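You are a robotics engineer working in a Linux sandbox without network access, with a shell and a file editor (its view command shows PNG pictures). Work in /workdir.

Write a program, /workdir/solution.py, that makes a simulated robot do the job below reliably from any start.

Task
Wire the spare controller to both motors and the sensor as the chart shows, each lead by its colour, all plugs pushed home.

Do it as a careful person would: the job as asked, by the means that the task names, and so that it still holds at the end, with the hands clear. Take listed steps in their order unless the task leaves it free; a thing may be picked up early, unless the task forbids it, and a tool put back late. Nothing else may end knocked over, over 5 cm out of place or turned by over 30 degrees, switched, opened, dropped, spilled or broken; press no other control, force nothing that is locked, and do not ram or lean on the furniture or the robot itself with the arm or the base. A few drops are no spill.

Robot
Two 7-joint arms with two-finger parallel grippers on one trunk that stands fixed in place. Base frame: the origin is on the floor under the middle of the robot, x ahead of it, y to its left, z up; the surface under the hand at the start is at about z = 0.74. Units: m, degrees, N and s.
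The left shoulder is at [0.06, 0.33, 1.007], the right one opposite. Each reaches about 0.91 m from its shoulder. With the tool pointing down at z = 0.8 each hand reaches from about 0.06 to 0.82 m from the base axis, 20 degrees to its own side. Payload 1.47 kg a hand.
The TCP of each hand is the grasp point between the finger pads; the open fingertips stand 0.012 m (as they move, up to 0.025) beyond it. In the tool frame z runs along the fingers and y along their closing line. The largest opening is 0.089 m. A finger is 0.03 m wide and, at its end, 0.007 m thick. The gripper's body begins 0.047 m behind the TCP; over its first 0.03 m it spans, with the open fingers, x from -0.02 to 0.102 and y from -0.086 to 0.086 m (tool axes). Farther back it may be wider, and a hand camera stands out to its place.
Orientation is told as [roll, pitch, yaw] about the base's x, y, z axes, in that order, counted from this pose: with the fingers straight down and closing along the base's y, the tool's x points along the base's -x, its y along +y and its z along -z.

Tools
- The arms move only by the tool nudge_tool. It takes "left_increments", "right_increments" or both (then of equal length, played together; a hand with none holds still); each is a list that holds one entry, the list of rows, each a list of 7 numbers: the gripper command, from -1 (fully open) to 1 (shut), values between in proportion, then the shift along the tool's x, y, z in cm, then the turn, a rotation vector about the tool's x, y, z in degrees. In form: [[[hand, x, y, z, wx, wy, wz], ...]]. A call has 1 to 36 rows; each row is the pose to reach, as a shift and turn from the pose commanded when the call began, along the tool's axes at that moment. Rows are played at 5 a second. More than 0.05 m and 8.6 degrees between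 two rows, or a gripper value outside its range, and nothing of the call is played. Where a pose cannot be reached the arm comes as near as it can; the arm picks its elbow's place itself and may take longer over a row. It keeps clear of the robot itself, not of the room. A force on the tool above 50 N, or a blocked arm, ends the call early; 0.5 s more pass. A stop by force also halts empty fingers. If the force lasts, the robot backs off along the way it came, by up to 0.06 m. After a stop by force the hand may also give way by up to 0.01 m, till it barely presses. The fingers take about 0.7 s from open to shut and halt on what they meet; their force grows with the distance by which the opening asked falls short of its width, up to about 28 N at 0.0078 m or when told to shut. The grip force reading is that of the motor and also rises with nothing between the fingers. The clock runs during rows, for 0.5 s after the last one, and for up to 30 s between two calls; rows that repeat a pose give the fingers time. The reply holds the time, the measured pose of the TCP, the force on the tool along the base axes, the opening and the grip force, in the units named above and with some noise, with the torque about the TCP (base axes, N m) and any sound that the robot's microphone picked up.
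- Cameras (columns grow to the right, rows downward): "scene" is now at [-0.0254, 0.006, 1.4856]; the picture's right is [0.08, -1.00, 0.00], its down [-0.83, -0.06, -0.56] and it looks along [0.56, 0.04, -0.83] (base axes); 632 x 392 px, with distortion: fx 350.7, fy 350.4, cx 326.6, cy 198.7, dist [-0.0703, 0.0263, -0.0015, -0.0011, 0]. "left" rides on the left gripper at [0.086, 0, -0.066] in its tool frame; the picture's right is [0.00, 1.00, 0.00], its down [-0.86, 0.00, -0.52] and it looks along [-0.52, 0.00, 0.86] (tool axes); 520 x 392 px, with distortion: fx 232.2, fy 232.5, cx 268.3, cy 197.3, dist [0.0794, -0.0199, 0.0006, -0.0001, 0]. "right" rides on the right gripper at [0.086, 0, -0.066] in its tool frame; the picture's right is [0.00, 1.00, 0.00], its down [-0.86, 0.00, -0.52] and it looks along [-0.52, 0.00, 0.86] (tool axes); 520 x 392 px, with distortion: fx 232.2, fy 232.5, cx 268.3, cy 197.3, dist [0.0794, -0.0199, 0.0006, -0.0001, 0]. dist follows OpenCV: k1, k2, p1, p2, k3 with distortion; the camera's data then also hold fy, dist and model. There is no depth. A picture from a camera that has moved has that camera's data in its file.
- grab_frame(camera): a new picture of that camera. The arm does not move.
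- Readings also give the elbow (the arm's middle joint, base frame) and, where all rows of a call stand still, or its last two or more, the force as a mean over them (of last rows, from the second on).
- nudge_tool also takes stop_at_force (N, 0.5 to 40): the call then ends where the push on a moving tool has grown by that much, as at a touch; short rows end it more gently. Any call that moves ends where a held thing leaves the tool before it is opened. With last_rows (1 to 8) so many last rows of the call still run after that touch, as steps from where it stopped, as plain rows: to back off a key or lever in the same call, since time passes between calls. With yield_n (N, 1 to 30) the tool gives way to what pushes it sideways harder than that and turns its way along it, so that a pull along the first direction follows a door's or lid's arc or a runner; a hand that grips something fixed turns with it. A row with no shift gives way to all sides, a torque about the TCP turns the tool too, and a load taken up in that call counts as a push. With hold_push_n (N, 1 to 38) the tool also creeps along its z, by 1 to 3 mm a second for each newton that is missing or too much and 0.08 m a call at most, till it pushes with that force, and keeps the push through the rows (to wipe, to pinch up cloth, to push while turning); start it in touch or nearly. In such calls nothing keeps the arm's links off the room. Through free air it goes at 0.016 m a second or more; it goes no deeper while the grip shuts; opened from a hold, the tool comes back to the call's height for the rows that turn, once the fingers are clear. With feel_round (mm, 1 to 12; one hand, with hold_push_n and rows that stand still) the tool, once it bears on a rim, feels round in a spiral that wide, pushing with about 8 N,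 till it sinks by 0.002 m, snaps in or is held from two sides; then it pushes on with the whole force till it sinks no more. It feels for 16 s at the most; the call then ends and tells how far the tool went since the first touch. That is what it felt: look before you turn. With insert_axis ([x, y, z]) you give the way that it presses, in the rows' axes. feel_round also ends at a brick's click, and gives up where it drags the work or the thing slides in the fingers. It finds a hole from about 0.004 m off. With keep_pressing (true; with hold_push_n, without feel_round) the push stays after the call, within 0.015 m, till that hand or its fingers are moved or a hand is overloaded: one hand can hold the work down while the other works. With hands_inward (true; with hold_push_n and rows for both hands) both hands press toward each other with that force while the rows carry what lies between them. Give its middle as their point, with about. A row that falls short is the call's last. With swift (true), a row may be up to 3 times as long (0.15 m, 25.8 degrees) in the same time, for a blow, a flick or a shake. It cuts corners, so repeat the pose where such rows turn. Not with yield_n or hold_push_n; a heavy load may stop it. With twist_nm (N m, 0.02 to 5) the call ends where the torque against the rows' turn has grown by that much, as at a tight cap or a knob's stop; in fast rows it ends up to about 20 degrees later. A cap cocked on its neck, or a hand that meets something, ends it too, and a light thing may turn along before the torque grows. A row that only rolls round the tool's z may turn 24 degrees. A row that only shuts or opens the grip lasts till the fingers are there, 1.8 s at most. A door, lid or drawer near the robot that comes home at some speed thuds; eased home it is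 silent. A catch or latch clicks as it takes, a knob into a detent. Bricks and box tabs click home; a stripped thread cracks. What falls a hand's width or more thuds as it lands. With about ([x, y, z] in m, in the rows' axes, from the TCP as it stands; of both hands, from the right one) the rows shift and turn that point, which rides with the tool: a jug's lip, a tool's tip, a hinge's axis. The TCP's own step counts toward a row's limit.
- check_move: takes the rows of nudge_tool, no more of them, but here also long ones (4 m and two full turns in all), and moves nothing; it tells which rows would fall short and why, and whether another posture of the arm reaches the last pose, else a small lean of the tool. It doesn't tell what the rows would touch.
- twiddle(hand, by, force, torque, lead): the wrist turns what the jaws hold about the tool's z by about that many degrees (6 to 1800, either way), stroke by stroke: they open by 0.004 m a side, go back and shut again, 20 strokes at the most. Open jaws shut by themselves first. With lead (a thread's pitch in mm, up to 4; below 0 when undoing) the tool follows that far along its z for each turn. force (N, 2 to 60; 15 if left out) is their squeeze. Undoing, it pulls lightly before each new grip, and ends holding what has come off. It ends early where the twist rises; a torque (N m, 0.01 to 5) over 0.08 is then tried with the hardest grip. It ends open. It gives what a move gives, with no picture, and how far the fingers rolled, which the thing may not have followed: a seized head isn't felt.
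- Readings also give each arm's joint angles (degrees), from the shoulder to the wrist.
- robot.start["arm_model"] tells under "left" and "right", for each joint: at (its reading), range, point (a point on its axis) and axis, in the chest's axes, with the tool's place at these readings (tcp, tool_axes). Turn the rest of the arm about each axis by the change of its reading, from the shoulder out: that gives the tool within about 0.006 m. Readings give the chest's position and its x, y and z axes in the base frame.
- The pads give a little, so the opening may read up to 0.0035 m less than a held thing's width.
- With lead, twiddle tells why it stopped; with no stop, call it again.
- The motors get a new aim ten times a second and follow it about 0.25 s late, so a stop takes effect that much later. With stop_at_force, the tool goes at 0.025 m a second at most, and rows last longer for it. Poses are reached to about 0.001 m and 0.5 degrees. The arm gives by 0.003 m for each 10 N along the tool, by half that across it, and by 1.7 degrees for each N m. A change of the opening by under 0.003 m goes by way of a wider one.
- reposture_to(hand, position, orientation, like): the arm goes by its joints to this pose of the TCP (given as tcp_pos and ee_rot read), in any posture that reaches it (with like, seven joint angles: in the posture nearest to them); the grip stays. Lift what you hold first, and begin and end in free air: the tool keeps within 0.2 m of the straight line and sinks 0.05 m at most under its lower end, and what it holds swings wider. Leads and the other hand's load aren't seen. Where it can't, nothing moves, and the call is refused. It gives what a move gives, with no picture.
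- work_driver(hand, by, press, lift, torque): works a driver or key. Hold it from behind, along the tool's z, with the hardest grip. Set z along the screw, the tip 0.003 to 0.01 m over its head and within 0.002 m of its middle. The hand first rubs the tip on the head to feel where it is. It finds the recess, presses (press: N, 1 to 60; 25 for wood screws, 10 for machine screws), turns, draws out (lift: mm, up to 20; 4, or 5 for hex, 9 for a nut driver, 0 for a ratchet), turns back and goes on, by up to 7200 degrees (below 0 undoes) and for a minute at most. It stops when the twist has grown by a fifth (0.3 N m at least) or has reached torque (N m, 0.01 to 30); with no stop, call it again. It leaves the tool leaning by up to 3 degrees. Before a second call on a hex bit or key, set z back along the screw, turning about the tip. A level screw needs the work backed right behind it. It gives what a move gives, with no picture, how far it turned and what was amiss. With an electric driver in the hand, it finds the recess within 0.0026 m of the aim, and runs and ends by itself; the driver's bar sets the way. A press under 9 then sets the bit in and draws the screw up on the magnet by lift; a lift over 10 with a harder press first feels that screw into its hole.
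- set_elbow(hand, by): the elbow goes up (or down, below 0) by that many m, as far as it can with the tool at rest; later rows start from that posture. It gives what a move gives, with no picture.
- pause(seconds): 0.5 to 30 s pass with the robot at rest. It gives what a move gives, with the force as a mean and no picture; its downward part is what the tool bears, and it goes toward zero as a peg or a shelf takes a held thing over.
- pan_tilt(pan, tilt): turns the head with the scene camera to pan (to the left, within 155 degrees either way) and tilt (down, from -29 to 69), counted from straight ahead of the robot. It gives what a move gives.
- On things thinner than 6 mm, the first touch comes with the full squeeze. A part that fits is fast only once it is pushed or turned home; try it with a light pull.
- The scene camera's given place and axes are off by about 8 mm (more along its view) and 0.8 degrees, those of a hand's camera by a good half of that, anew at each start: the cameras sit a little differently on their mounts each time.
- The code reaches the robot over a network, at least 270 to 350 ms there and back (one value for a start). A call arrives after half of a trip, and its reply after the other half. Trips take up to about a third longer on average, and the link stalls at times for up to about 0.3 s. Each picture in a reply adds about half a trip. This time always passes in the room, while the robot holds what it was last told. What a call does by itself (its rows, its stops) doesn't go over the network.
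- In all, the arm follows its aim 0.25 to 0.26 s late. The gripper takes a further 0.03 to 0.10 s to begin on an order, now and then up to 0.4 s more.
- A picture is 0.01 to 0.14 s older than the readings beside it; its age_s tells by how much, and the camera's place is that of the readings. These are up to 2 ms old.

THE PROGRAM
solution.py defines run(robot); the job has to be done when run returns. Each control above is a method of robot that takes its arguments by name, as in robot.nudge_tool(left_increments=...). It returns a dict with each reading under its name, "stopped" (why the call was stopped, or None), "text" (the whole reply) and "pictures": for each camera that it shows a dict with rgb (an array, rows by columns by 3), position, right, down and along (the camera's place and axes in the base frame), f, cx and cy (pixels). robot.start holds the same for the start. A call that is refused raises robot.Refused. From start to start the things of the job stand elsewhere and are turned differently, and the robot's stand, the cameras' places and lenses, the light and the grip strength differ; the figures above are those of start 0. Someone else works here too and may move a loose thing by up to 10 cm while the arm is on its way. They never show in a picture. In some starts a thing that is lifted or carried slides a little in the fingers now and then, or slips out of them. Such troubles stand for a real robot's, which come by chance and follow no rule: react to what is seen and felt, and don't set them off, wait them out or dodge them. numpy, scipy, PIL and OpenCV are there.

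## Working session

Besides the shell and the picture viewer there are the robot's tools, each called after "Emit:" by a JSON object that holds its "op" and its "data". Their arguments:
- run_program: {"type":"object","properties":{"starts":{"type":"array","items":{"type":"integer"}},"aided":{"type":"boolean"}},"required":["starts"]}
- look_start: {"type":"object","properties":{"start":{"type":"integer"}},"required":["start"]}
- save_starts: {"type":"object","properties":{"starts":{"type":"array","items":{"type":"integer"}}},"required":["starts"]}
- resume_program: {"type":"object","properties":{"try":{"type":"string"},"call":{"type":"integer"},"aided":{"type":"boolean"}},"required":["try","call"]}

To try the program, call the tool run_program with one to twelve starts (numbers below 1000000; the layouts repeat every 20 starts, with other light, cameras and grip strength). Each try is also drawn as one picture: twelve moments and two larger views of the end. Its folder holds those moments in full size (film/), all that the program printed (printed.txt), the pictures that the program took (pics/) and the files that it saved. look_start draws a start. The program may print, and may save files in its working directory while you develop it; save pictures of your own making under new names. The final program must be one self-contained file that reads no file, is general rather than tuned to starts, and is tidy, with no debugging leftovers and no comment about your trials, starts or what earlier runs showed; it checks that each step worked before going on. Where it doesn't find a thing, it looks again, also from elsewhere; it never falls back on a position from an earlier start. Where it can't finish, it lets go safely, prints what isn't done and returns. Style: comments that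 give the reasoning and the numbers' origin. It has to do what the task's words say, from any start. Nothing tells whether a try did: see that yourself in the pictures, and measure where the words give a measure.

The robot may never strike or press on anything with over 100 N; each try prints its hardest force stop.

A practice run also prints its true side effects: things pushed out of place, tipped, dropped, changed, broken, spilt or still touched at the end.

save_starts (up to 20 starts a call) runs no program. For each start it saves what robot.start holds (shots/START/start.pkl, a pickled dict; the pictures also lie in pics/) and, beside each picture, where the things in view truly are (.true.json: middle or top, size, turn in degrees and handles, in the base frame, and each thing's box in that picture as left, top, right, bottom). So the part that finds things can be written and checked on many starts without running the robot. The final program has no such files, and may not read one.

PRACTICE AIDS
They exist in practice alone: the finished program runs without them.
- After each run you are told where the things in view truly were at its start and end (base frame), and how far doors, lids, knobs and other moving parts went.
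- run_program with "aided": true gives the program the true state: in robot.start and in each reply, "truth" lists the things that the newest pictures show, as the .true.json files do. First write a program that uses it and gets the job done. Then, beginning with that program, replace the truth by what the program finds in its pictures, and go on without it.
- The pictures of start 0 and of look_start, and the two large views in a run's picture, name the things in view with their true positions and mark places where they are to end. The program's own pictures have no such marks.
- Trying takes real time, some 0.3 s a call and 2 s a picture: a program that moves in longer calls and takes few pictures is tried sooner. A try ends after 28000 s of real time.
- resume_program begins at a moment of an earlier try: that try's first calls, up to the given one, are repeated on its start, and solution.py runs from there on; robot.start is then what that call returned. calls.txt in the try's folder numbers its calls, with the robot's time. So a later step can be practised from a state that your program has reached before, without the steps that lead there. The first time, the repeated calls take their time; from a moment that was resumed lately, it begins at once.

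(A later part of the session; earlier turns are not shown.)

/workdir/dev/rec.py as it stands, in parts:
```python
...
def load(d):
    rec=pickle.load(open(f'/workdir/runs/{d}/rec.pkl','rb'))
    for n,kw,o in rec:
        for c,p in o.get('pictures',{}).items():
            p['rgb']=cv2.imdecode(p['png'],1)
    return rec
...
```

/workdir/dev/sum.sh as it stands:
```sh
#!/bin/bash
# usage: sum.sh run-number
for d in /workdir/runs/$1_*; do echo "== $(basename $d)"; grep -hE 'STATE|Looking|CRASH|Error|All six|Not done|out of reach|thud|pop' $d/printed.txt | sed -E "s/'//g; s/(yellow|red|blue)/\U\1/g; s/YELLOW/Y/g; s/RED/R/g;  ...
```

Emit:
{"op": "run_program", "data": {"starts": [21,24,25,29,33,36], "aided": true}}

```text
start 21: the program ran to its end; ended at 379 s after 214 calls; force stops 0; side effects: none; picture: runs/009_start21/film.png
truly, at the start (base frame, m): yellow lead middle [0.266, -0.01, 0.744]; yellow plug middle [0.371, -0.005, 0.746], turned -122.0 degrees; yellow plug middle [0.308, -0.106, 0.746], turned -120.0 degrees; red lead middle [0.291, 0.205, 0.743]; red plug middle [0.396, 0.214, 0.746], turned -120.0 degrees; red plug middle [0.336, 0.11, 0.746], turned -120.0 degrees; blue lead middle [0.27, 0.002, 0.743]; blue plug middle [0.352, 0.066, 0.746], turned -87.0 degrees; blue plug middle [0.361, -0.054, 0.746], turned -87.0 degrees; wiring chart middle [0.711, 0.063, 0.873], turned -87.0 degrees
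truly, at the end (base frame, m): yellow lead middle [0.368, 0.098, 0.771]; yellow plug middle [0.448, 0.185, 0.779], turned -90.0 degrees; yellow plug middle [0.448, 0.011, 0.779], turned -90.0 degrees; red lead middle [0.373, -0.011, 0.769]; red plug middle [0.448, 0.087, 0.778], turned -90.0 degrees; red plug middle [0.448, -0.11, 0.779], turned -90.0 degrees; blue lead middle [0.367, -0.108, 0.771]; blue plug middle [0.448, -0.027, 0.779], turned -90.0 degrees; blue plug middle [0.448, -0.19, 0.779], turned -90.0 degrees; wiring chart middle [0.711, 0.063, 0.873], turned -87.0 degrees; blue thumb nut middle [0.467, 0.435, 0.747], turned -90.0 degrees; counterweight disc middle [0.552, 0.431, 0.744], turned -90.0 degrees
 T:b[0.448 -0.027 0.779]/0/87
202 nudge  t=359.7 L[0.4353 -0.0272 0.8496][1.7 3.3 -0.2]F[-0.9 -0.3 -0.1]w0.024  T:b[0.427 -0.189 0.777]/0/90
203 grab_ camera=right
# marks right (array([-0.6815, -0.8406, -0.8952]), np.float64(6.308295590914797e-05)) [ 0.008   0.     -0.02    0.     -0.0001  0.    ]
204 nudge  t=361.5 R[0.4256 -0.1895 0.7979][0.0 -0.1 0.0]F[-1.0 -0.3 1.0]w0.0133  T:b[0.434 -0.19 0.778]/0/90
205 nudge hold_push_n=15 feel_round=4 insert_axis=[-0.9999999999978462, 0.0, -2.07549673758429e-06] t=365.6 R[0.4405 -0.1895 0.7991][-1.3 2.7 -0.1]F[-6.84 -1.29 0.96]w0.0133 the right tool went since the first touch: [0.0072, 0.0003, 0.0012]|heard: snap|stopped in row 10 (right hand): it sank and bears again, or is held from two sides; the commanded pose is now the measured one T:b[0.448 -0.19 0.779]/0/87
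# gap SENSOR 0.0001866 [-0.0002 -0.0007  0.0007]
206 nudge yield_n=1 t=367.5 R[0.4405 -0.1895 0.7991][-1.3 2.7 -0.1]F[-0.49 -0.16 -0.33]w0.0133 
207 nudge stop_at_force=3 t=369.6 R[0.4404 -0.1895 0.7991][-1.3 2.7 -0.1]F[0.6 -0.7 0.3]w0.0133 stopped in row 6 (right hand): the force on the tool changed by as much as was asked; the commanded pose now lies on the row's line, as far along as the tool got
208 nudge stop_at_force=12 t=371.9 R[0.4405 -0.1895 0.7993][-1.3 3.0 -0.1]F[-0.5 -0.6 0.1]w0.0133 stopped in row 7 (right hand): the force on the tool changed by as much as was asked; the commanded pose now lies on the row's line, as far along as the tool got
209 grab_ camera=right
# marks right (array([-0.6359, -0.8413, -0.8974]), np.float64(0.0005987116295983602)) [ 0.008   0.     -0.02    0.     -0.0001  0.    ]
210 nudge  t=374.1 R[0.4405 -0.1895 0.7992][-1.3 3.0 -0.1]F[0.13 -0.1 -0.01]w0.0241 
211 nudge  t=375.7 R[0.4347 -0.1887 0.8496][-1.3 2.9 -0.1]F[-0.7 -0.6 -1.1]w0.0241 
212 nudge  t=377.8 L[0.416 0.0912 0.9601][0.0 20.0 0.2]F[-0.1 -0.2 -1.1]w0.024 R[0.4163 -0.1084 0.9609][0.1 19.9 0.1]F[0.0 0.1 0.7]w0.0241 
213 grab_ camera=left
214 grab_ camera=right
#   seat port 1 [-0.014   0.0571  0.0381  0.487  -0.125   0.0198] 0.9206
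#   seat CATCH [-0.0128 -0.1401  0.0381 -0.0465 -0.3106 -0.0096] 0.9122
#   seat WINCH [-0.0129  0.1553  0.0383 -0.6958  0.4219 -0.6926] 0.9223
#   seat port 3 [-0.014  -0.019   0.0382 -0.4472  0.1905 -0.9254] 0.9143
#   seat port 4 [-0.0138 -0.0571  0.0385  0.1653  0.3436 -0.5853] 0.8954
#   seat SENSOR [-0.0123 -0.2203  0.0383  0.3949  0.1362 -1.6897] 0.8717
# STATE {}
All six plugs are home, as the chart shows.
real time 569

start 24: the program ran to its end; ended at 389 s after 229 calls; force stops 0; side effects: none; picture: runs/009_start24/film.png
truly, at the start (base frame, m): yellow lead middle [0.334, -0.125, 0.743]; yellow plug middle [0.43, -0.081, 0.746], turned -100.0 degrees; yellow plug middle [0.409, -0.199, 0.746], turned -100.0 degrees; red lead middle [0.361, 0.093, 0.744]; red plug middle [0.417, 0.179, 0.746], turned -70.0 degrees; red plug middle [0.465, 0.074, 0.746], turned -66.0 degrees; blue lead middle [0.374, 0.069, 0.743]; blue plug middle [0.459, 0.131, 0.746], turned -89.0 degrees; blue plug middle [0.462, 0.011, 0.746], turned -88.0 degrees; wiring chart middle [0.757, -0.008, 0.873], turned -88.0 degrees; blue thumb nut middle [0.517, 0.485, 0.747], turned -90.0 degrees; counterweight disc middle [0.602, 0.481, 0.744], turned -90.0 degrees
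truly, at the end (base frame, m): yellow lead middle [0.418, 0.148, 0.768]; yellow plug middle [0.498, 0.235, 0.778], turned -90.0 degrees; yellow plug middle [0.498, 0.061, 0.778], turned -90.0 degrees; red lead middle [0.423, 0.041, 0.766]; red plug middle [0.498, 0.137, 0.778], turned -90.0 degrees; red plug middle [0.498, -0.06, 0.778], turned -91.0 degrees; blue lead middle [0.417, -0.058, 0.769]; blue plug middle [0.498, 0.023, 0.779], turned -90.0 degrees; blue plug middle [0.498, -0.14, 0.778], turned -90.0 degrees; wiring chart middle [0.757, -0.008, 0.873], turned -88.0 degrees; blue thumb nut middle [0.517, 0.485, 0.747], turned -90.0 degrees; counterweight disc middle [0.602, 0.481, 0.744], turned -90.0 degrees
e  t=368.4 L[0.4927 0.023 0.7987][0.8 2.3 -0.3]F[0.03 -0.24 -0.22]w0.024 
217 nudge  t=370.1 L[0.4873 0.0222 0.8478][0.7 2.6 -0.4]F[0.2 -0.4 -0.7]w0.024 
218 grab_ camera=right
# marks right (array([-0.6333, -0.7826, -0.8405]), np.float64(0.0007610220167224206)) [ 0.0099  0.     -0.0195  0.     -0.0005  0.    ]
219 nudge  t=371.9 R[0.4742 -0.1388 0.7971][0.3 -0.2 -0.2]F[0.4 0.7 -0.5]w0.0127  T:b[0.484 -0.139 0.778]/0/90
220 nudge hold_push_n=15 feel_round=4 insert_axis=[-0.9999999999593, 0.0, -9.02220522901426e-06] t=375.7 R[0.4889 -0.1395 0.7979][-1.0 1.8 0.0]F[-6.55 -0.72 1.6]w0.0127 the right tool went since the first touch: [0.0072, 0.0, 0.0006]|heard: snap|stopped in row 10 (right hand): it sank and bears again, or is held from two sides; the commanded pose is now the measured one T:b[0.498 -0.14 0.778]/0/89
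# gap SENSOR -0.0002482 [ 0.0002 -0.0002  0.0004]
221 nudge yield_n=1 t=377.5 R[0.4889 -0.1395 0.7979][-1.0 1.8 0.0]F[-0.25 -0.64 -0.33]w0.0127 
222 nudge stop_at_force=3 t=380.1 R[0.4889 -0.1395 0.7979][-1.0 1.7 0.0]F[-0.2 -0.3 0.3]w0.0127 stopped in row 9 (right hand): the force on the tool changed by as much as was asked; the commanded pose now lies on the row's line, as far along as the tool got
223 nudge stop_at_force=12 t=382.1 R[0.489 -0.1394 0.7979][-1.1 2.0 0.0]F[-0.7 -0.6 -0.5]w0.0131 stopped in row 6 (right hand): the force on the tool changed by as much as was asked; the commanded pose now lies on the row's line, as far along as the tool got
224 grab_ camera=right
# marks right (array([-0.5868, -0.7892, -0.8434]), np.float64(0.0005136501856091226)) [ 0.0099  0.     -0.0195  0.     -0.0005  0.    ]
225 nudge  t=384.1 R[0.4892 -0.1392 0.7977][-1.1 2.0 0.0]F[0.11 -0.08 -0.01]w0.0238 
226 nudge  t=385.8 R[0.4841 -0.1392 0.8513][-1.0 1.7 0.0]F[0.1 0.0 0.7]w0.0238 
227 nudge  t=387.8 L[0.4675 0.1404 0.9573][-0.2 20.0 -0.2]F[0.3 0.5 0.5]w0.024 R[0.4674 -0.058 0.9591][0.0 20.0 0.1]F[0.0 -0.2 0.7]w0.0238 
228 grab_ camera=left
229 grab_ camera=right
#   seat port 1 [-0.0145  0.057   0.0382  0.3751  0.2842  0.7774] 0.9234
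#   seat CATCH [-0.0129 -0.1401  0.0383 -0.5522 -0.9001 -0.4339] 0.9088
#   seat WINCH [-0.0131  0.1552  0.038  -0.1536 -0.3272 -0.5641] 0.924
#   seat port 3 [-0.0142 -0.0192  0.038  -0.3214 -0.4767 -0.5131] 0.9208
#   seat port 4 [-0.014  -0.0574  0.0385  0.0499  0.2021 -1.2626] 0.8939
#   seat SENSOR [-0.0119 -0.2205  0.0385 -0.0752 -0.4828 -1.6473] 0.8679
# STATE {}
All six plugs are home, as the chart shows.
real time 522

start 25: the program ran to its end; ended at 295 s after 171 calls; force stops 0; side effects: none; picture: runs/009_start25/film.png
truly, at the start (base frame, m): yellow lead middle [0.408, -0.221, 0.743]; yellow plug middle [0.452, -0.126, 0.746], turned -59.0 degrees; yellow plug middle [0.513, -0.229, 0.746], turned -59.0 degrees; red lead middle [0.343, 0.134, 0.743]; red plug middle [0.425, 0.2, 0.746], turned -86.0 degrees; red plug middle [0.433, 0.08, 0.746], turned -86.0 degrees; blue lead middle [0.325, 0.094, 0.744]; blue plug middle [0.426, 0.125, 0.746], turned -108.0 degrees; blue plug middle [0.389, 0.01, 0.746], turned -108.0 degrees
truly, at the end (base frame, m): yellow lead middle [0.418, 0.148, 0.771]; yellow plug middle [0.498, 0.235, 0.779], turned -90.0 degrees; yellow plug middle [0.498, 0.061, 0.778], turned -89.0 degrees; red lead middle [0.423, 0.039, 0.769]; red plug middle [0.498, 0.137, 0.779], turned -90.0 degrees; red plug middle [0.498, -0.06, 0.778], turned -90.0 degrees; blue lead middle [0.417, -0.058, 0.77]; blue plug middle [0.498, 0.023, 0.778], turned -90.0 degrees; blue plug middle [0.498, -0.14, 0.779], turned -90.0 degrees; wiring chart middle [0.783, 0.034, 0.873], turned -76.0 degrees; blue thumb nut middle [0.517, 0.485, 0.747], turned -90.0 degrees; counterweight disc middle [0.602, 0.481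, 0.744], turned -90.0 degrees
ge  t=274.3 L[0.4913 0.0228 0.7993][1.2 2.4 -0.2]F[0.13 -0.08 -0.41]w0.0241  T:b[0.498 0.023 0.778]/0/89
159 nudge  t=276.0 L[0.4856 0.023 0.8498][1.2 2.7 -0.2]F[-0.1 0.6 -1.0]w0.0241 
160 grab_ camera=right
# marks right (array([-0.6413, -0.8028, -0.8699]), np.float64(-0.0012449892225527474)) [ 0.0089  0.     -0.0203  0.      0.      0.    ]
161 nudge  t=277.7 R[0.4746 -0.1394 0.7981][0.0 0.2 0.0]F[0.4 -0.7 -0.3]w0.0127  T:b[0.483 -0.139 0.778]/0/89
162 nudge hold_push_n=15 feel_round=4 insert_axis=[-1.0, 0.0, -0.0] t=281.7 R[0.4903 -0.1395 0.7992][-1.2 2.4 0.3]F[-6.86 -0.88 1.59]w0.0133 the right tool went since the first touch: [0.0075, 0.0002, 0.0007]|heard: snap|stopped in row 10 (right hand): it sank and bears again, or is held from two sides; the commanded pose is now the measured one T:b[0.498 -0.14 0.779]/0/88
# gap SENSOR -0.0002159 [ 0.0002 -0.0004  0.0004]
163 nudge yield_n=1 t=283.6 R[0.4903 -0.1395 0.7992][-1.2 2.4 0.3]F[-0.58 0.11 -0.15]w0.0133 
164 nudge stop_at_force=3 t=286.1 R[0.4903 -0.1395 0.7992][-1.2 2.3 0.3]F[0.3 -0.4 0.0]w0.0133 stopped in row 9 (right hand): the force on the tool changed by as much as was asked; the commanded pose now lies on the row's line, as far along as the tool got
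165 nudge stop_at_force=12 t=288.2 R[0.4906 -0.1392 0.799][-1.5 2.7 0.2]F[-0.4 -0.1 0.1]w0.0133 stopped in row 6 (right hand): the force on the tool changed by as much as was asked; the commanded pose now lies on the row's line, as far along as the tool got
166 grab_ camera=right
# marks right (array([-0.5867, -0.8076, -0.8731]), np.float64(-0.0012657052283145296)) [ 0.0089  0.     -0.0203  0.      0.      0.    ]
167 nudge  t=290.4 R[0.4908 -0.1385 0.7988][-1.0 2.6 0.2]F[-0.13 -0.03 0.2]w0.0242 
168 nudge  t=292.0 R[0.4834 -0.1386 0.8509][-1.0 2.6 0.3]F[0.5 0.4 0.0]w0.0242 
169 nudge  t=294.1 L[0.4659 0.1382 0.9587][0.1 19.9 0.2]F[0.5 0.1 0.3]w0.0241 R[0.4663 -0.0597 0.96][0.0 19.6 0.4]F[-0.1 0.8 0.2]w0.0242 
170 grab_ camera=left
171 grab_ camera=right
#   seat port 1 [-0.0143  0.057   0.0382  0.3886  0.2013  0.738 ] 0.9265
#   seat CATCH [-0.0129 -0.1401  0.0382 -0.138  -0.3953 -0.0436] 0.9169
#   seat WINCH [-0.0123  0.1555  0.0382 -0.1004 -0.3099 -0.2855] 0.9094
#   seat port 3 [-0.014  -0.0193  0.0382  0.1988 -0.0483  1.3792] 0.9204
#   seat port 4 [-0.014  -0.0571  0.0383  0.4221 -0.1293  0.0528] 0.9158
#   seat SENSOR [-0.0124 -0.2204  0.0381  0.444  -0.378  -1.5854] 0.88
# STATE {}
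All six plugs are home, as the chart shows.
real time 426

start 29: the program ran to its end; ended at 136 s after 87 calls; force stops 0; side effects: rig red lead a is still touched; rig red lead b is still touched; picture: runs/009_start29/film.png
truly, at the start (base frame, m): yellow lead middle [0.256, -0.223, 0.743]; yellow plug middle [0.361, -0.213, 0.746], turned -120.0 degrees; yellow plug middle [0.302, -0.318, 0.746], turned -120.0 degrees; red lead middle [0.22, -0.099, 0.743]; red plug middle [0.266, -0.005, 0.746], turned -61.0 degrees; red plug middle [0.324, -0.109, 0.747], turned -61.0 degrees; blue lead middle [0.322, -0.085, 0.743]; blue plug middle [0.407, -0.023, 0.746], turned -89.0 degrees; blue plug middle [0.41, -0.143, 0.746], turned -89.0 degrees; wiring chart middle [0.691, -0.2, 0.873], turned -98.0 degrees
truly, at the end (base frame, m): yellow lead middle [0.256, -0.223, 0.743]; yellow plug middle [0.361, -0.213, 0.746], turned -120.0 degrees; yellow plug middle [0.302, -0.318, 0.746], turned -120.0 degrees; red lead middle [0.206, 0.045, 0.785]; red plug middle [0.267, 0.156, 0.778], turned -90.0 degrees; red plug middle [0.283, -0.054, 0.81], turned -82.0 degrees; blue lead middle [0.322, -0.085, 0.743]; blue plug middle [0.407, -0.023, 0.746], turned -89.0 degrees; blue plug middle [0.41, -0.143, 0.746], turned -89.0 degrees; counterweight disc middle [0.552, 0.331, 0.744], turned -90.0 degrees; counterweight disc middle [0.552, 0.403, 0.744], turned -90.0 degrees; wiring chart middle [0.691, -0.2, 0.873], turned -98.0 degrees; counterweight disc middle [0.552, 0.475, 0.744], turned -90.0 degrees; contest ball middle [0.647, 0.375, 0.77], turned 90.0 degrees; ball ring middle [0.647, 0.375, 0.744], turned 90.0 degrees
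the arm can: row 4 (row 4: the arm would meet the robot's body; short by 0.015 m and 2.0 degrees) T:r[0.258 0.156 0.81]/0/90 r[0.283 -0.054 0.811]/8/89
81 nudge  t=127.4 L[0.2531 0.1558 0.8169][-0.3 -0.1 0.0]F[-0.3 0.1 -1.1]w0.0126 R[0.273 -0.0556 0.8301][-0.1 0.2 8.4]F[-0.4 1.0 -0.3]w0.0128 right hand out of reach, approached as far as the arm can: row 1 (row 1: the arm would meet the robot's body; short by 0.016 m and 2.0 degrees) T:r[0.261 0.156 0.797]/0/90
82 nudge  t=128.5 L[0.2563 0.1557 0.8064][-0.3 -0.1 0.0]F[-0.4 0.2 -0.5]w0.0126 R[0.273 -0.0556 0.8301][-0.1 0.2 8.4]F[0.7 0.4 -0.3]w0.0128 right hand out of reach, approached as far as the arm can: row 1 (row 1: the arm would meet the robot's body; short by 0.019 m and 2.0 degrees) T:r[0.264 0.156 0.786]/0/90
83 nudge  t=129.6 L[0.2579 0.155 0.7977][0.0 -0.2 -0.3]F[-0.9 -0.1 -0.2]w0.0126 R[0.273 -0.0556 0.8301][-0.1 0.2 8.4]F[-0.2 -0.2 -1.2]w0.0128 right hand out of reach, approached as far as the arm can: row 1 (row 1: the arm would meet the robot's body; short by 0.016 m and 2.0 degrees) T:r[0.266 0.155 0.778]/0/90
Looking again: the left hand does not reach its place.
# place 0.1911
84 nudge  t=132.4 L[0.2501 0.1558 0.8311][0.0 -0.2 -0.4]F[0.1 0.6 0.5]w0.0126 R[0.273 -0.0554 0.829][-0.1 0.2 8.4]F[0.1 -0.1 -0.2]w0.0128 right hand out of reach, approached as far as the arm can: row 4 (row 4: the arm would meet the robot's body; short by 0.017 m and 2.0 degrees) T:r[0.258 0.156 0.811]/0/90 r[0.283 -0.054 0.81]/8/89
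85 nudge  t=133.5 L[0.2539 0.1562 0.8172][0.0 -0.2 -0.3]F[0.4 -0.1 -0.7]w0.0126 R[0.273 -0.0554 0.8291][-0.1 0.2 8.4]F[0.4 0.6 -0.1]w0.0128 right hand out of reach, approached as far as the arm can: row 1 (row 1: the arm would meet the robot's body; short by 0.017 m and 2.0 degrees) T:r[0.262 0.156 0.797]/0/90
86 nudge  t=134.6 L[0.2565 0.1566 0.8053][-0.1 -0.2 -0.3]F[-0.5 0.6 0.6]w0.0126 R[0.273 -0.0553 0.8291][-0.1 0.2 8.4]F[0.3 -0.4 -0.1]w0.0128 right hand out of reach, approached as far as the arm can: row 1 (row 1: the arm would meet the robot's body; short by 0.017 m and 2.0 degrees) T:r[0.264 0.157 0.785]/0/90
87 nudge  t=135.6 L[0.2588 0.1561 0.7978][0.0 -0.2 -0.3]F[0.0 0.2 0.0]w0.0126 R[0.273 -0.0554 0.8291][-0.1 0.2 8.4]F[0.7 0.1 0.1]w0.0128 right hand out of reach, approached as far as the arm can: row 1 (row 1: the arm would meet the robot's body; short by 0.016 m and 2.0 degrees) T:r[0.267 0.156 0.778]/0/90
Looking again: the left hand does not reach its place.
real time 231

start 33: the program ran to its end; ended at 273 s after 204 calls; force stops 0; side effects: none; picture: runs/009_start33/film.png
truly, at the start (base frame, m): yellow lead middle [0.328, -0.113, 0.744]; yellow plug middle [0.425, -0.073, 0.747], turned -104.0 degrees; yellow plug middle [0.4, -0.19, 0.746], turned -102.0 degrees; red lead middle [0.387, -0.054, 0.744]; red plug middle [0.424, 0.043, 0.747], turned -57.0 degrees; red plug middle [0.494, -0.056, 0.746], turned -56.0 degrees; blue lead middle [0.392, 0.051, 0.743]; blue plug middle [0.481, 0.107, 0.746], turned -92.0 degrees; blue plug middle [0.477, -0.013, 0.746], turned -92.0 degrees
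truly, at the end (base frame, m): yellow lead middle [0.328, -0.113, 0.744]; yellow plug middle [0.425, -0.073, 0.747], turned -104.0 degrees; yellow plug middle [0.4, -0.19, 0.746], turned -102.0 degrees; red lead middle [0.387, -0.054, 0.744]; red plug middle [0.424, 0.043, 0.747], turned -57.0 degrees; red plug middle [0.494, -0.056, 0.746], turned -56.0 degrees; blue lead middle [0.392, 0.051, 0.743]; blue plug middle [0.481, 0.107, 0.746], turned -92.0 degrees; blue plug middle [0.477, -0.013, 0.746], turned -92.0 degrees; wiring chart middle [0.832, -0.051, 0.873], turned -85.0 degrees; blue thumb nut middle [0.567, 0.385, 0.747], turned -90.0 degrees; counterweight disc middle [0.652, 0.381, 0.744], turned -90.0 degrees; ballast block middle [0.562, 0.45, 0.755], turned -93.0 degrees; counterweight disc middle [0.652, 0.453, 0.744], turned -90.0 degrees
8  -0.0264] [-0.001  -0.0027 -0.0044  0.1847  0.1833 -0.0613] 0.03516
Looking again: the sockets do not show well enough.
188 nudge  t=253.8 L[0.3286 0.4209 1.0377][-0.4 -0.1 0.1]F[-0.3 -1.2 0.3]w0.0246 R[0.3294 -0.4197 1.0403][0.0 0.0 0.0]F[0.2 0.0 -0.3]w0.0235 
189 grab_ camera=scene
# board [ 0.5939 -0.0316  0.74    1.5469  0.      0.    ] 0.9335
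# chart [ 0.1877 -0.0511  0.      4.0781  0.      0.    ] 0.7778
#   line red [0.0134 0.4956 0.0247]
#   line yellow [0.5949 0.0233 0.0404]
#   line blue [0.0315 0.0361 0.3034]
#   line red [0.6032 0.0085 0.0117 0.0246]
#   line yellow [0.0117 0.008  0.5129 0.0423]
#   line blue [0.03   0.0039 0.056  0.3307]
190 nudge  t=258.6 L[0.5169 0.0611 0.8892][0.3 -12.0 1.5]F[0.4 0.2 0.2]w0.0246 R[0.5225 -0.168 0.889][0.2 -11.9 1.4]F[-0.4 -0.8 0.4]w0.0235 
191 grab_ camera=left
# sockets left []
192 grab_ camera=right
# sockets right []
193 nudge  t=262.1 L[0.5313 0.0621 0.8311][-12.0 -14.9 26.6]F[-0.2 -0.4 0.0]w0.0246 R[0.5374 -0.1693 0.83][-12.4 -15.0 26.8]F[0.2 -0.1 0.7]w0.0235 
194 grab_ camera=left
# sockets left []
195 grab_ camera=right
# sockets right ['port 1', 'port 2', 'port 3']
# adjust [ 0.5693 -0.0513  0.7392  0.7465] [ 0. -0.  0. -0.  0. -0.] [-0.0003  0.0023 -0.0011 -0.0508 -0.0524 -0.0336] 0.07873
196 nudge  t=265.4 L[0.5276 0.0433 0.8242][-0.1 -29.7 0.8]F[0.2 -0.5 0.4]w0.0246 R[0.5314 -0.1858 0.8247][0.3 -30.0 0.4]F[0.2 0.6 -0.1]w0.0235 
197 grab_ camera=left
# sockets left ['port 1', 'port 2', 'port 3']
198 grab_ camera=right
# sockets right []
# adjust [ 0.5627 -0.0558  0.7398  0.2157] [ 0.0027  0.0017  0.0043  0.0201  0.2802 -0.0354] [-0.0009 -0.0026 -0.0046  0.1809  0.0996 -0.032 ] 0.07881
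199 nudge  t=268.8 L[0.5024 0.0389 0.8293][12.2 -15.3 -24.9]F[-0.7 -0.5 1.2]w0.0246 R[0.503 -0.1914 0.8293][11.8 -15.1 -24.5]F[-0.4 0.1 0.2]w0.0235 
200 grab_ camera=left
# sockets left []
201 grab_ camera=right
# sockets right []
# adjust [ 0.5625 -0.056   0.7398  0.2019] [ 0.0026  0.0016  0.0041  0.0255  0.2744 -0.0342] [-0.0009 -0.0027 -0.0047  0.1871  0.1026 -0.0319] 0.07874
202 nudge  t=271.9 L[0.5125 0.0391 0.8187][-0.2 0.2 0.2]F[-0.4 -0.2 0.1]w0.0246 R[0.513 -0.1909 0.8202][-0.1 -0.1 0.2]F[-0.2 -0.7 -0.1]w0.0235 
203 grab_ camera=left
# sockets left []
204 grab_ camera=right
# sockets right []
# adjust [ 0.5625 -0.056   0.7398  0.2015] [ 0.0026  0.0016  0.0041  0.0257  0.2743 -0.0342] [-0.0009 -0.0027 -0.0047  0.1873  0.1027 -0.0319] 0.07874
Looking again: the sockets do not show well enough.
real time 315

start 36: the program ran to its end; ended at 377 s after 215 calls; force stops 0; side effects: none; picture: runs/009_start36/film.png
truly, at the start (base frame, m): yellow lead middle [0.282, -0.115, 0.743]; yellow plug middle [0.367, -0.052, 0.746], turned -88.0 degrees; yellow plug middle [0.371, -0.172, 0.746], turned -88.0 degrees; red lead middle [0.281, 0.127, 0.743]; red plug middle [0.375, 0.175, 0.746], turned -97.0 degrees; red plug middle [0.36, 0.056, 0.747], turned -97.0 degrees; blue lead middle [0.363, 0.097, 0.743]; blue plug middle [0.463, 0.13, 0.746], turned -106.0 degrees; blue plug middle [0.429, 0.015, 0.746], turned -106.0 degrees; wiring chart middle [0.768, 0.073, 0.873], turned -80.0 degrees
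truly, at the end (base frame, m): yellow lead middle [0.418, 0.148, 0.771]; yellow plug middle [0.498, 0.235, 0.779], turned -90.0 degrees; yellow plug middle [0.498, 0.061, 0.779], turned -90.0 degrees; red lead middle [0.423, 0.039, 0.77]; red plug middle [0.498, 0.137, 0.779], turned -90.0 degrees; red plug middle [0.498, -0.06, 0.779], turned -90.0 degrees; blue lead middle [0.417, -0.058, 0.769]; blue plug middle [0.498, 0.023, 0.779], turned -90.0 degrees; blue plug middle [0.498, -0.14, 0.778], turned -90.0 degrees; wiring chart middle [0.768, 0.073, 0.873], turned -80.0 degrees; blue thumb nut middle [0.517, 0.485, 0.747], turned -90.0 degrees; counterweight disc middle [0.602, 0.481, 0.744], turned -90.0 degrees
-0.07]w0.0241 
203 nudge  t=357.0 L[0.486 0.0225 0.8498][2.3 3.7 -0.2]F[0.3 -0.6 -0.2]w0.0241 
204 grab_ camera=right
# marks right (array([-0.621 , -0.7899, -0.85  ]), np.float64(-0.0014227337189232907)) [ 0.0084  0.     -0.0191  0.      0.0001  0.    ]
205 nudge  t=359.0 R[0.4765 -0.1393 0.7969][-0.2 -0.2 -0.2]F[-0.9 1.0 1.0]w0.0132  T:b[0.485 -0.139 0.778]/0/92
206 nudge hold_push_n=15 feel_round=4 insert_axis=[-0.9999999999989558, 0.0, 1.4451667489362963e-06] t=363.7 R[0.4909 -0.1391 0.7973][-1.5 1.8 0.1]F[-7.12 -1.2 1.42]w0.0131 the right tool went since the first touch: [0.0066, 0.0002, 0.0009]|heard: snap|stopped in row 10 (right hand): it sank and bears again, or is held from two sides; the commanded pose is now the measured one T:b[0.498 -0.14 0.778]/0/90
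# gap SENSOR -0.0005868 [ 0.0006 -0.0007  0.0003]
207 nudge yield_n=1 t=365.5 R[0.4909 -0.1391 0.7973][-1.5 1.8 0.1]F[-0.74 -0.08 0.0]w0.0129 
208 nudge stop_at_force=3 t=367.6 R[0.4909 -0.1391 0.7973][-1.5 1.8 0.1]F[0.5 0.4 0.6]w0.0129 stopped in row 6 (right hand): the force on the tool changed by as much as was asked; the commanded pose now lies on the row's line, as far along as the tool got
209 nudge stop_at_force=12 t=369.9 R[0.491 -0.1391 0.7975][-1.7 2.1 0.2]F[0.3 0.3 0.0]w0.0132 stopped in row 7 (right hand): the force on the tool changed by as much as was asked; the commanded pose now lies on the row's line, as far along as the tool got T:b[0.498 -0.14 0.778]/0/89
210 grab_ camera=right
# marks right (array([-0.5645, -0.7899, -0.85  ]), np.float64(-0.0010096224903087942)) [ 0.0084  0.     -0.0191  0.      0.0001  0.    ]
211 nudge  t=372.1 R[0.4909 -0.1391 0.7975][-1.6 1.6 0.2]F[0.02 0.13 -0.34]w0.0241  T:b[0.498 -0.14 0.778]/0/90
212 nudge  t=373.8 R[0.4858 -0.1388 0.8503][-1.6 1.6 0.2]F[0.5 0.6 0.0]w0.0241 
213 nudge  t=375.8 L[0.467 0.1403 0.9592][0.1 20.1 0.0]F[0.4 0.2 0.5]w0.0241 R[0.4673 -0.0602 0.9592][0.3 20.0 0.2]F[-1.1 -0.1 -0.3]w0.0241 
214 grab_ camera=left
215 grab_ camera=right
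#   seat port 1 [-0.0142  0.0568  0.0382  0.5415  0.296   0.9292] 0.9227
#   seat CATCH [-0.013  -0.1404  0.0385 -0.0546 -0.1652 -0.8594] 0.9219
#   seat WINCH [-0.0124  0.1551  0.0381  0.095  -0.3879 -0.5956] 0.9291
#   seat port 3 [-0.0141 -0.0193  0.0383 -0.0379  0.6584  0.169 ] 0.9142
#   seat port 4 [-0.0138 -0.0574  0.0385  0.3103  0.0665 -0.2639] 0.8973
#   seat SENSOR [-0.0121 -0.2207  0.0384 -0.1546 -0.8351 -1.8032] 0.865
# STATE {}
All six plugs are home, as the chart shows.
real time 535
```

```bash
cd /workdir; bash dev/sum.sh 009 160 | uniq -c | awk '!/out of reach/ || c++<6' | grep -v 'does not reach' | head -70; python3 - <<'E'
import sys; sys.path.insert(0,'dev')
from rec import *
r=load('009_start29')
for i,(n,kw,o) in enumerate(r[:48]):
    if 'time_s' in o and (i<2 or i>30 or i==18): print(i,o['right_tcp_pos'],o['right_ee_rot'],o['right_joint angles'],o['right_elbow'],'|',o['left_tcp_pos'],o['left_joint angles'],'reach' in o['text'])
E
```

```text
      1 == 009_start21
      1 # STATE {R: [Y, B], Y: [R, B, Y], B: [Y]}
      1 # STATE {R: [B], Y: [R, B], B: [Y]}
      1 # STATE {R: [], Y: [R, B], B: [Y, B]}
      1 # STATE {Y: [B], B: [Y, B]}
      1 # STATE {Y: [], B: [Y]}
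      1 # STATE {B: []}
      1 # STATE {}
      1 All six plugs are home, as the chart shows.
      1 == 009_start24
      1 # STATE {R: [B, R], Y: [R, B], B: [R, Y]}
      1 # STATE {R: [B], Y: [B], B: [Y]}
      1 # STATE {R: [], Y: [B], B: [Y, B]}
      1 # STATE {Y: [B], B: [Y, B]}
      1 # STATE {Y: [], B: [Y]}
      1 # STATE {B: []}
      1 # STATE {}
      1 All six plugs are home, as the chart shows.
      1 == 009_start25
      1 # STATE {R: [B], Y: [R, B], B: [Y]}
      1 # STATE {R: [], Y: [R], B: [Y]}
      1 # STATE {Y: [], B: [Y]}
      1 # STATE {B: []}
      1 # STATE {}
      1 All six plugs are home, as the chart shows.
      1 == 009_start29
      1 # STATE {R: [B, R], Y: [B, R], B: [R, Y]}
      1 40 right hand out of reach, : row 7 (row 7: the arm would meet the robots body; short by 0.006 m and 1.0 degrees) T:r[0.247 0.11 0.809]/13/90 r[0.282 -0.054 0.8
      1 41 right hand out of reach, : row 1 (row 1: the arm would meet the robots body; short by 0.013 m and 2.0 degrees) T:r[0.256 0.12 0.799]/10/90 r[0.283 -0.053 0.8
      1 42 right hand out of reach, : row 1 (row 1: the arm would meet the robots body; short by 0.021 m and 2.0 degrees) T:r[0.263 0.133 0.788]/8/90 r[0.282 -0.053 0.8
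      1 43 right hand out of reach, : row 1 (row 1: the arm would meet the robots body; short by 0.018 m and 2.0 degrees) T:r[0.268 0.14 0.779]/5/90 r[0.283 -0.053 0.80
      1 44 right hand out of reach, : row 4 (row 4: the arm would meet the robots body; short by 0.015 m and 2.0 degrees) T:r[0.258 0.144 0.81]/4/90 r[0.282 -0.053 0.81
      1 45 right hand out of reach, : row 1 (row 1: the arm would meet the robots body; short by 0.017 m and 2.0 degrees) T:r[0.26 0.146 0.796]/3/90
      1 == 009_start33
     12 Looking again: the sockets do not show well enough.
      1 == 009_start36
      1 # STATE {R: [B, R], Y: [R, B], B: [R, Y]}
      1 # STATE {R: [B], Y: [B], B: [Y]}
      1 # STATE {R: [], Y: [B], B: [Y, B]}
      1 # STATE {Y: [B, Y], B: [Y, B]}
      1 # STATE {Y: [], B: [Y]}
      1 # STATE {B: []}
      1 # STATE {}
      1 All six plugs are home, as the chart shows.
0 [0.4159, -0.4875, 1.029] [0.0, 0.0, 0.0] [-79.9, -27.0, 46.4, 123.6, 19.7, 76.5, 138.4] [0.0793, -0.2256, 1.2888] | [0.3911, -0.0212, 1.1068] [39.0, 1.5, 7.8, 92.3, -0.2, 86.2, -133.1] False
1 [0.3302, -0.4193, 1.0403] [0.0, 0.0, 0.0] [-68.0, -49.5, 33.3, 136.9, 24.7, 87.6, 134.1] [0.0139, -0.1393, 1.2307] | [0.3279, 0.4216, 1.039] [36.5, -52.7, -36.1, 136.9, -28.0, 89.9, -167.3] False
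18 [0.4064, -0.2048, 0.8496] [-0.3, -0.3, -0.2] [-63.2, -51.4, 79.2, 142.8, 57.1, 65.6, 157.7] [0.0017, -0.1091, 1.1957] | [0.4049, 0.0245, 0.8498] [53.0, 8.0, -11.5, 128.4, 2.0, 43.8, -140.1] False
31 [0.3629, -0.2688, 0.941] [0.2, 0.3, -0.1] [-55.2, -56.5, 53.8, 145.9, 43.2, 79.9, 152.3] [-0.0364, -0.1206, 1.1956] | [0.2505, 0.0294, 0.7957] [60.8, -1.9, -3.2, 152.1, 0.0, 29.8, -93.2] False
32 [0.3349, -0.1026, 0.8405] [-0.3, 15.4, 28.9] [-57.4, -49.3, 87.8, 132.3, 47.9, 78.4, 150.7] [-0.0144, -0.1149, 1.2001] | [0.2505, 0.0296, 0.7956] [60.8, -1.9, -3.2, 152.2, 0.0, 29.7, -93.2] False
34 [0.3144, -0.1112, 0.7903] [0.1, -0.1, 18.0] [-42.0, -54.0, 87.5, 150.3, 68.4, 60.4, 154.6] [-0.0781, -0.1355, 1.1827] | [0.2504, 0.0293, 0.7956] [60.8, -1.9, -3.2, 152.2, 0.0, 29.8, -93.2] False
36 [0.3145, -0.1094, 0.7671] [0.1, -0.1, 18.1] [-45.3, -54.6, 93.4, 149.9, 73.1, 58.3, 152.6] [-0.0721, -0.1228, 1.1736] | [0.2504, 0.0294, 0.7956] [60.8, -1.9, -3.2, 152.2, 0.0, 29.8, -93.2] False
37 [0.3145, -0.1096, 0.7664] [0.1, -0.1, 18.1] [-45.3, -54.6, 93.5, 149.9, 73.2, 58.2, 152.6] [-0.0721, -0.1228, 1.1736] | [0.2504, 0.0294, 0.7956] [60.8, -1.9, -3.2, 152.2, 0.0, 29.8, -93.2] False
39 [0.3143, -0.1097, 0.7979] [0.1, -0.1, 18.1] [-41.2, -54.5, 85.8, 150.0, 67.3, 61.7, 155.1] [-0.085, -0.1344, 1.1796] | [0.2504, 0.0294, 0.7956] [60.8, -1.9, -3.2, 152.2, 0.0, 29.8, -93.2] False
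40 [0.2726, -0.0552, 0.8308] [-0.1, 0.2, 8.9] [-31.0, -62.8, 80.0, 146.3, 66.3, 73.0, 175.0] [-0.1308, -0.1517, 1.1485] | [0.2398, 0.1082, 0.8295] [61.7, -22.6, -12.0, 164.0, -7.5, 38.5, -111.0] True
41 [0.2732, -0.0547, 0.8287] [-0.1, 0.2, 8.4] [-31.4, -63.7, 80.4, 146.2, 67.2, 73.6, 175.2] [-0.1345, -0.1533, 1.1448] | [0.2483, 0.1188, 0.8186] [60.8, -21.3, -14.2, 165.2, -8.9, 35.8, -115.5] True
42 [0.273, -0.0547, 0.8288] [-0.1, 0.2, 8.4] [-31.4, -63.7, 80.4, 146.2, 67.2, 73.6, 175.2] [-0.1345, -0.1533, 1.1448] | [0.2551, 0.1313, 0.8081] [59.5, -20.2, -16.3, 166.6, -10.4, 33.2, -119.4] True
43 [0.2731, -0.0547, 0.8288] [-0.1, 0.2, 8.4] [-31.4, -63.7, 80.4, 146.2, 67.2, 73.6, 175.2] [-0.1345, -0.1533, 1.1448] | [0.26, 0.1394, 0.7993] [58.9, -18.8, -17.9, 167.4, -11.4, 30.8, -123.0] True
44 [0.2728, -0.0547, 0.8298] [-0.1, 0.2, 8.4] [-31.3, -63.7, 80.2, 146.2, 67.0, 73.7, 175.2] [-0.1357, -0.1532, 1.1451] | [0.2504, 0.1436, 0.8303] [58.3, -28.2, -16.4, 167.4, -11.8, 40.4, -122.8] True
45 [0.2728, -0.0547, 0.8297] [-0.1, 0.2, 8.4] [-31.3, -63.7, 80.2, 146.2, 67.0, 73.7, 175.2] [-0.1357, -0.1532, 1.1451] | [0.2522, 0.1457, 0.8162] [58.2, -25.4, -17.2, 168.7, -12.7, 36.0, -124.1] True
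46 [0.2728, -0.0548, 0.8297] [-0.1, 0.2, 8.4] [-31.3, -63.7, 80.2, 146.2, 67.0, 73.7, 175.2] [-0.1357, -0.1532, 1.1451] | [0.2554, 0.1494, 0.8063] [58.1, -22.8, -18.6, 168.7, -12.8, 33.7, -126.1] True
47 [0.2728, -0.0548, 0.8297] [-0.1, 0.2, 8.4] [-31.3, -63.7, 80.2, 146.2, 67.0, 73.7, 175.2] [-0.1357, -0.1532, 1.1451] | [0.2592, 0.1509, 0.7982] [58.1, -20.4, -19.5, 168.8, -13.0, 31.2, -127.3] True
```

View /workdir/runs/009_start29/film.png

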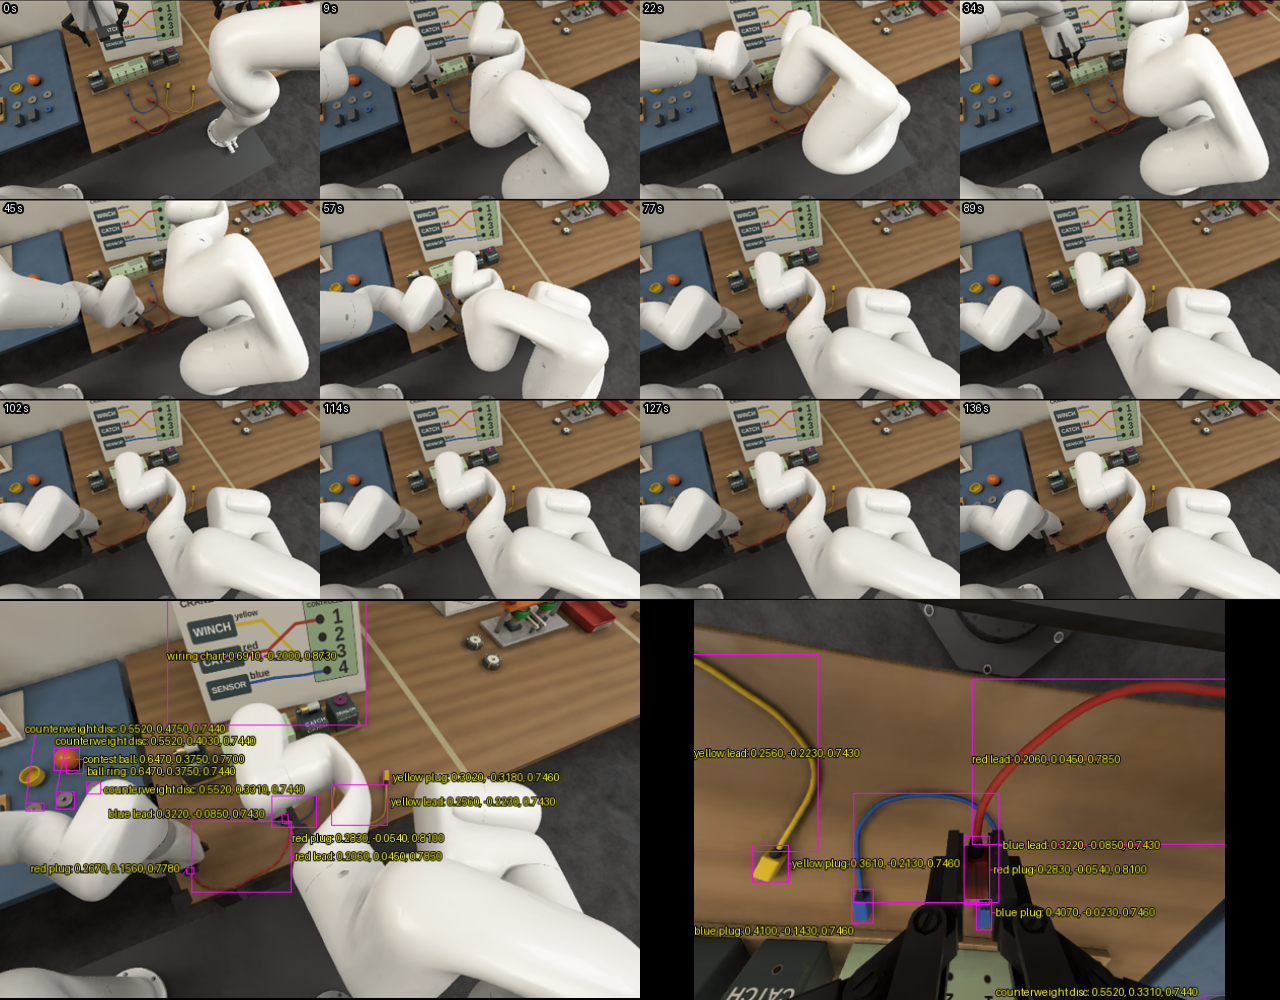

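```bash
cd /workdir; python3 - <<'E'
import pickle
for s in range(20):
    d=pickle.load(open(f'shots/{s}/start.pkl','rb'))
    if s==0:
        for k,v in d['arm_model']['right'].items(): print(k,v)
    print(s,d['left_tcp_pos'],[round(x) for x in d['left_joint angles']],d['right_tcp_pos'],[round(x) for x in d['right_joint angles']],d['chest position'])
E
```

```text
at [80.44, -31.88, -46.74, 120.37, -22.83, 83.25, -138.79]
range [[-175.0, 175.0], [-116.0, 118.0], [-175.0, 175.0], [-3.0, 181.0], [-175.0, 175.0], [-95.0, 178.0], [-175.0, 175.0]]
point [[0.06, -0.33, 0.0], [0.06, -0.33, 0.0], [0.0343, -0.4826, 0.2488], [0.0771, -0.4588, 0.2678], [0.3591, -0.2519, 0.2987], [0.3591, -0.2519, 0.2987], [0.4164, -0.2019, 0.2017]]
axis [[0.0, 0.0, 1.0], [-0.9861, 0.1661, 0.0], [-0.0877, -0.5209, 0.8491], [-0.5731, 0.7236, 0.3847], [0.7473, 0.6541, -0.117], [-0.6587, 0.7524, -0.0008], [0.0008, -0.0003, -1.0]]
slides [False, False, False, False, False, False, False]
tcp [0.4165, -0.2019, 0.0519]
tool_axes [[-1.0, 0.0001, -0.0008], [0.0001, 1.0, -0.0003], [0.0008, -0.0003, -1.0]]
0 [0.4464, 0.1218, 1.0303] [42, -8, -13, 115, -2, 73, -150] [0.4165, -0.2016, 1.0589] [80, -32, -47, 120, -23, 83, -139] [0.0001, 0.0, 1.0069]
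1 [0.3699, 0.1282, 1.1174] [60, -22, -21, 112, -8, 88, -139] [0.4172, -0.2005, 1.0731] [80, -31, -46, 118, -22, 85, -139] [0.0002, 0.0, 1.0072]
2 [0.4337, 0.1617, 1.0106] [39, -13, -14, 123, -3, 70, -153] [0.4192, -0.196, 1.0586] [81, -31, -47, 120, -22, 83, -139] [0.0001, 0.0, 1.0072]
3 [0.3675, 0.1357, 1.1003] [61, -24, -22, 116, -9, 86, -139] [0.4755, -0.2837, 1.018] [70, -22, -56, 120, -19, 74, -158] [0.0001, -0.0001, 1.007]
4 [0.4192, 0.1964, 1.0651] [38, -19, -15, 120, -5, 79, -155] [0.3681, -0.1335, 1.0909] [59, -24, -21, 118, -8, 84, -139] [0.0, -0.0, 1.007]
5 [0.3456, 0.1841, 1.1181] [54, -32, -18, 119, -10, 91, -142] [0.3659, -0.1394, 1.1013] [58, -24, -20, 117, -8, 86, -140] [-0.0001, 0.0001, 1.007]
6 [0.4599, 0.0521, 0.988] [26, 3, 9, 110, 0, 67, -145] [0.4119, -0.34, 1.0218] [-60, -38, 45, 130, 27, 80, 153] [-0.0001, 0.0, 1.0069]
7 [0.4091, 0.2165, 1.0439] [38, -23, -16, 126, -6, 76, -156] [0.4256, -0.1817, 1.0237] [82, -27, -50, 123, -21, 76, -139] [0.0, -0.0, 1.007]
8 [0.4031, 0.2273, 1.0346] [82, -41, -48, 127, -29, 84, -135] [0.3744, -0.1147, 1.0748] [55, -20, -17, 118, -6, 81, -140] [0.0, -0.0, 1.007]
9 [0.4627, -0.0061, 1.0474] [33, 9, 8, 93, -1, 78, -139] [0.3724, -0.4659, 1.1181] [-62, -30, 27, 116, 13, 91, 142] [-0.0, -0.0001, 1.0069]
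10 [0.4506, 0.1059, 1.0542] [28, -6, 2, 109, 0, 77, -150] [0.42, -0.1942, 1.0295] [81, -30, -49, 124, -23, 78, -139] [0.0002, 0.0, 1.0071]
11 [0.3748, 0.1138, 1.0975] [52, -19, -14, 114, -5, 84, -141] [0.408, -0.2184, 1.034] [79, -36, -47, 126, -26, 81, -138] [0.0, -0.0001, 1.0068]
12 [0.5261, 0.093, 1.022] [4, 10, 26, 97, -4, 74, -150] [0.4173, -0.2006, 1.0511] [81, -32, -47, 122, -23, 82, -139] [0.0001, -0.0001, 1.0071]
13 [0.4417, 0.1383, 1.0459] [47, -11, -18, 115, -3, 75, -150] [0.4322, -0.3137, 1.0328] [-65, -38, 51, 125, 29, 82, 155] [0.0001, 0.0001, 1.0069]
14 [0.4255, 0.1821, 1.0543] [39, -17, -15, 120, -4, 77, -154] [0.4434, -0.2117, 1.0409] [99, -42, -60, 118, -36, 87, -131] [0.0001, 0.0001, 1.0071]
15 [0.4545, 0.0877, 1.0314] [28, -3, 3, 110, 0, 73, -149] [0.4685, -0.3416, 1.0596] [-60, -23, 48, 116, 17, 80, 163] [-0.0, -0.0001, 1.007]
16 [0.4117, 0.2114, 1.047] [38, -22, -16, 125, -6, 77, -156] [0.3691, -0.131, 1.0772] [61, -24, -22, 120, -9, 82, -139] [-0.0001, -0.0002, 1.0071]
17 [0.4319, 0.1668, 1.0346] [40, -14, -14, 120, -4, 74, -153] [0.3906, -0.2483, 1.1182] [81, -42, -42, 115, -27, 98, -137] [0.0, 0.0001, 1.0072]
18 [0.3844, 0.0741, 1.0612] [40, -13, -1, 115, 0, 78, -142] [0.5599, -0.3254, 1.0225] [108, -38, -86, 100, -38, 84, -152] [0.0001, 0.0001, 1.007]
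19 [0.4384, 0.1481, 1.0257] [40, -12, -13, 119, -3, 72, -152] [0.419, -0.1967, 1.0842] [81, -30, -46, 115, -21, 87, -140] [0.0001, 0.0001, 1.007]
```

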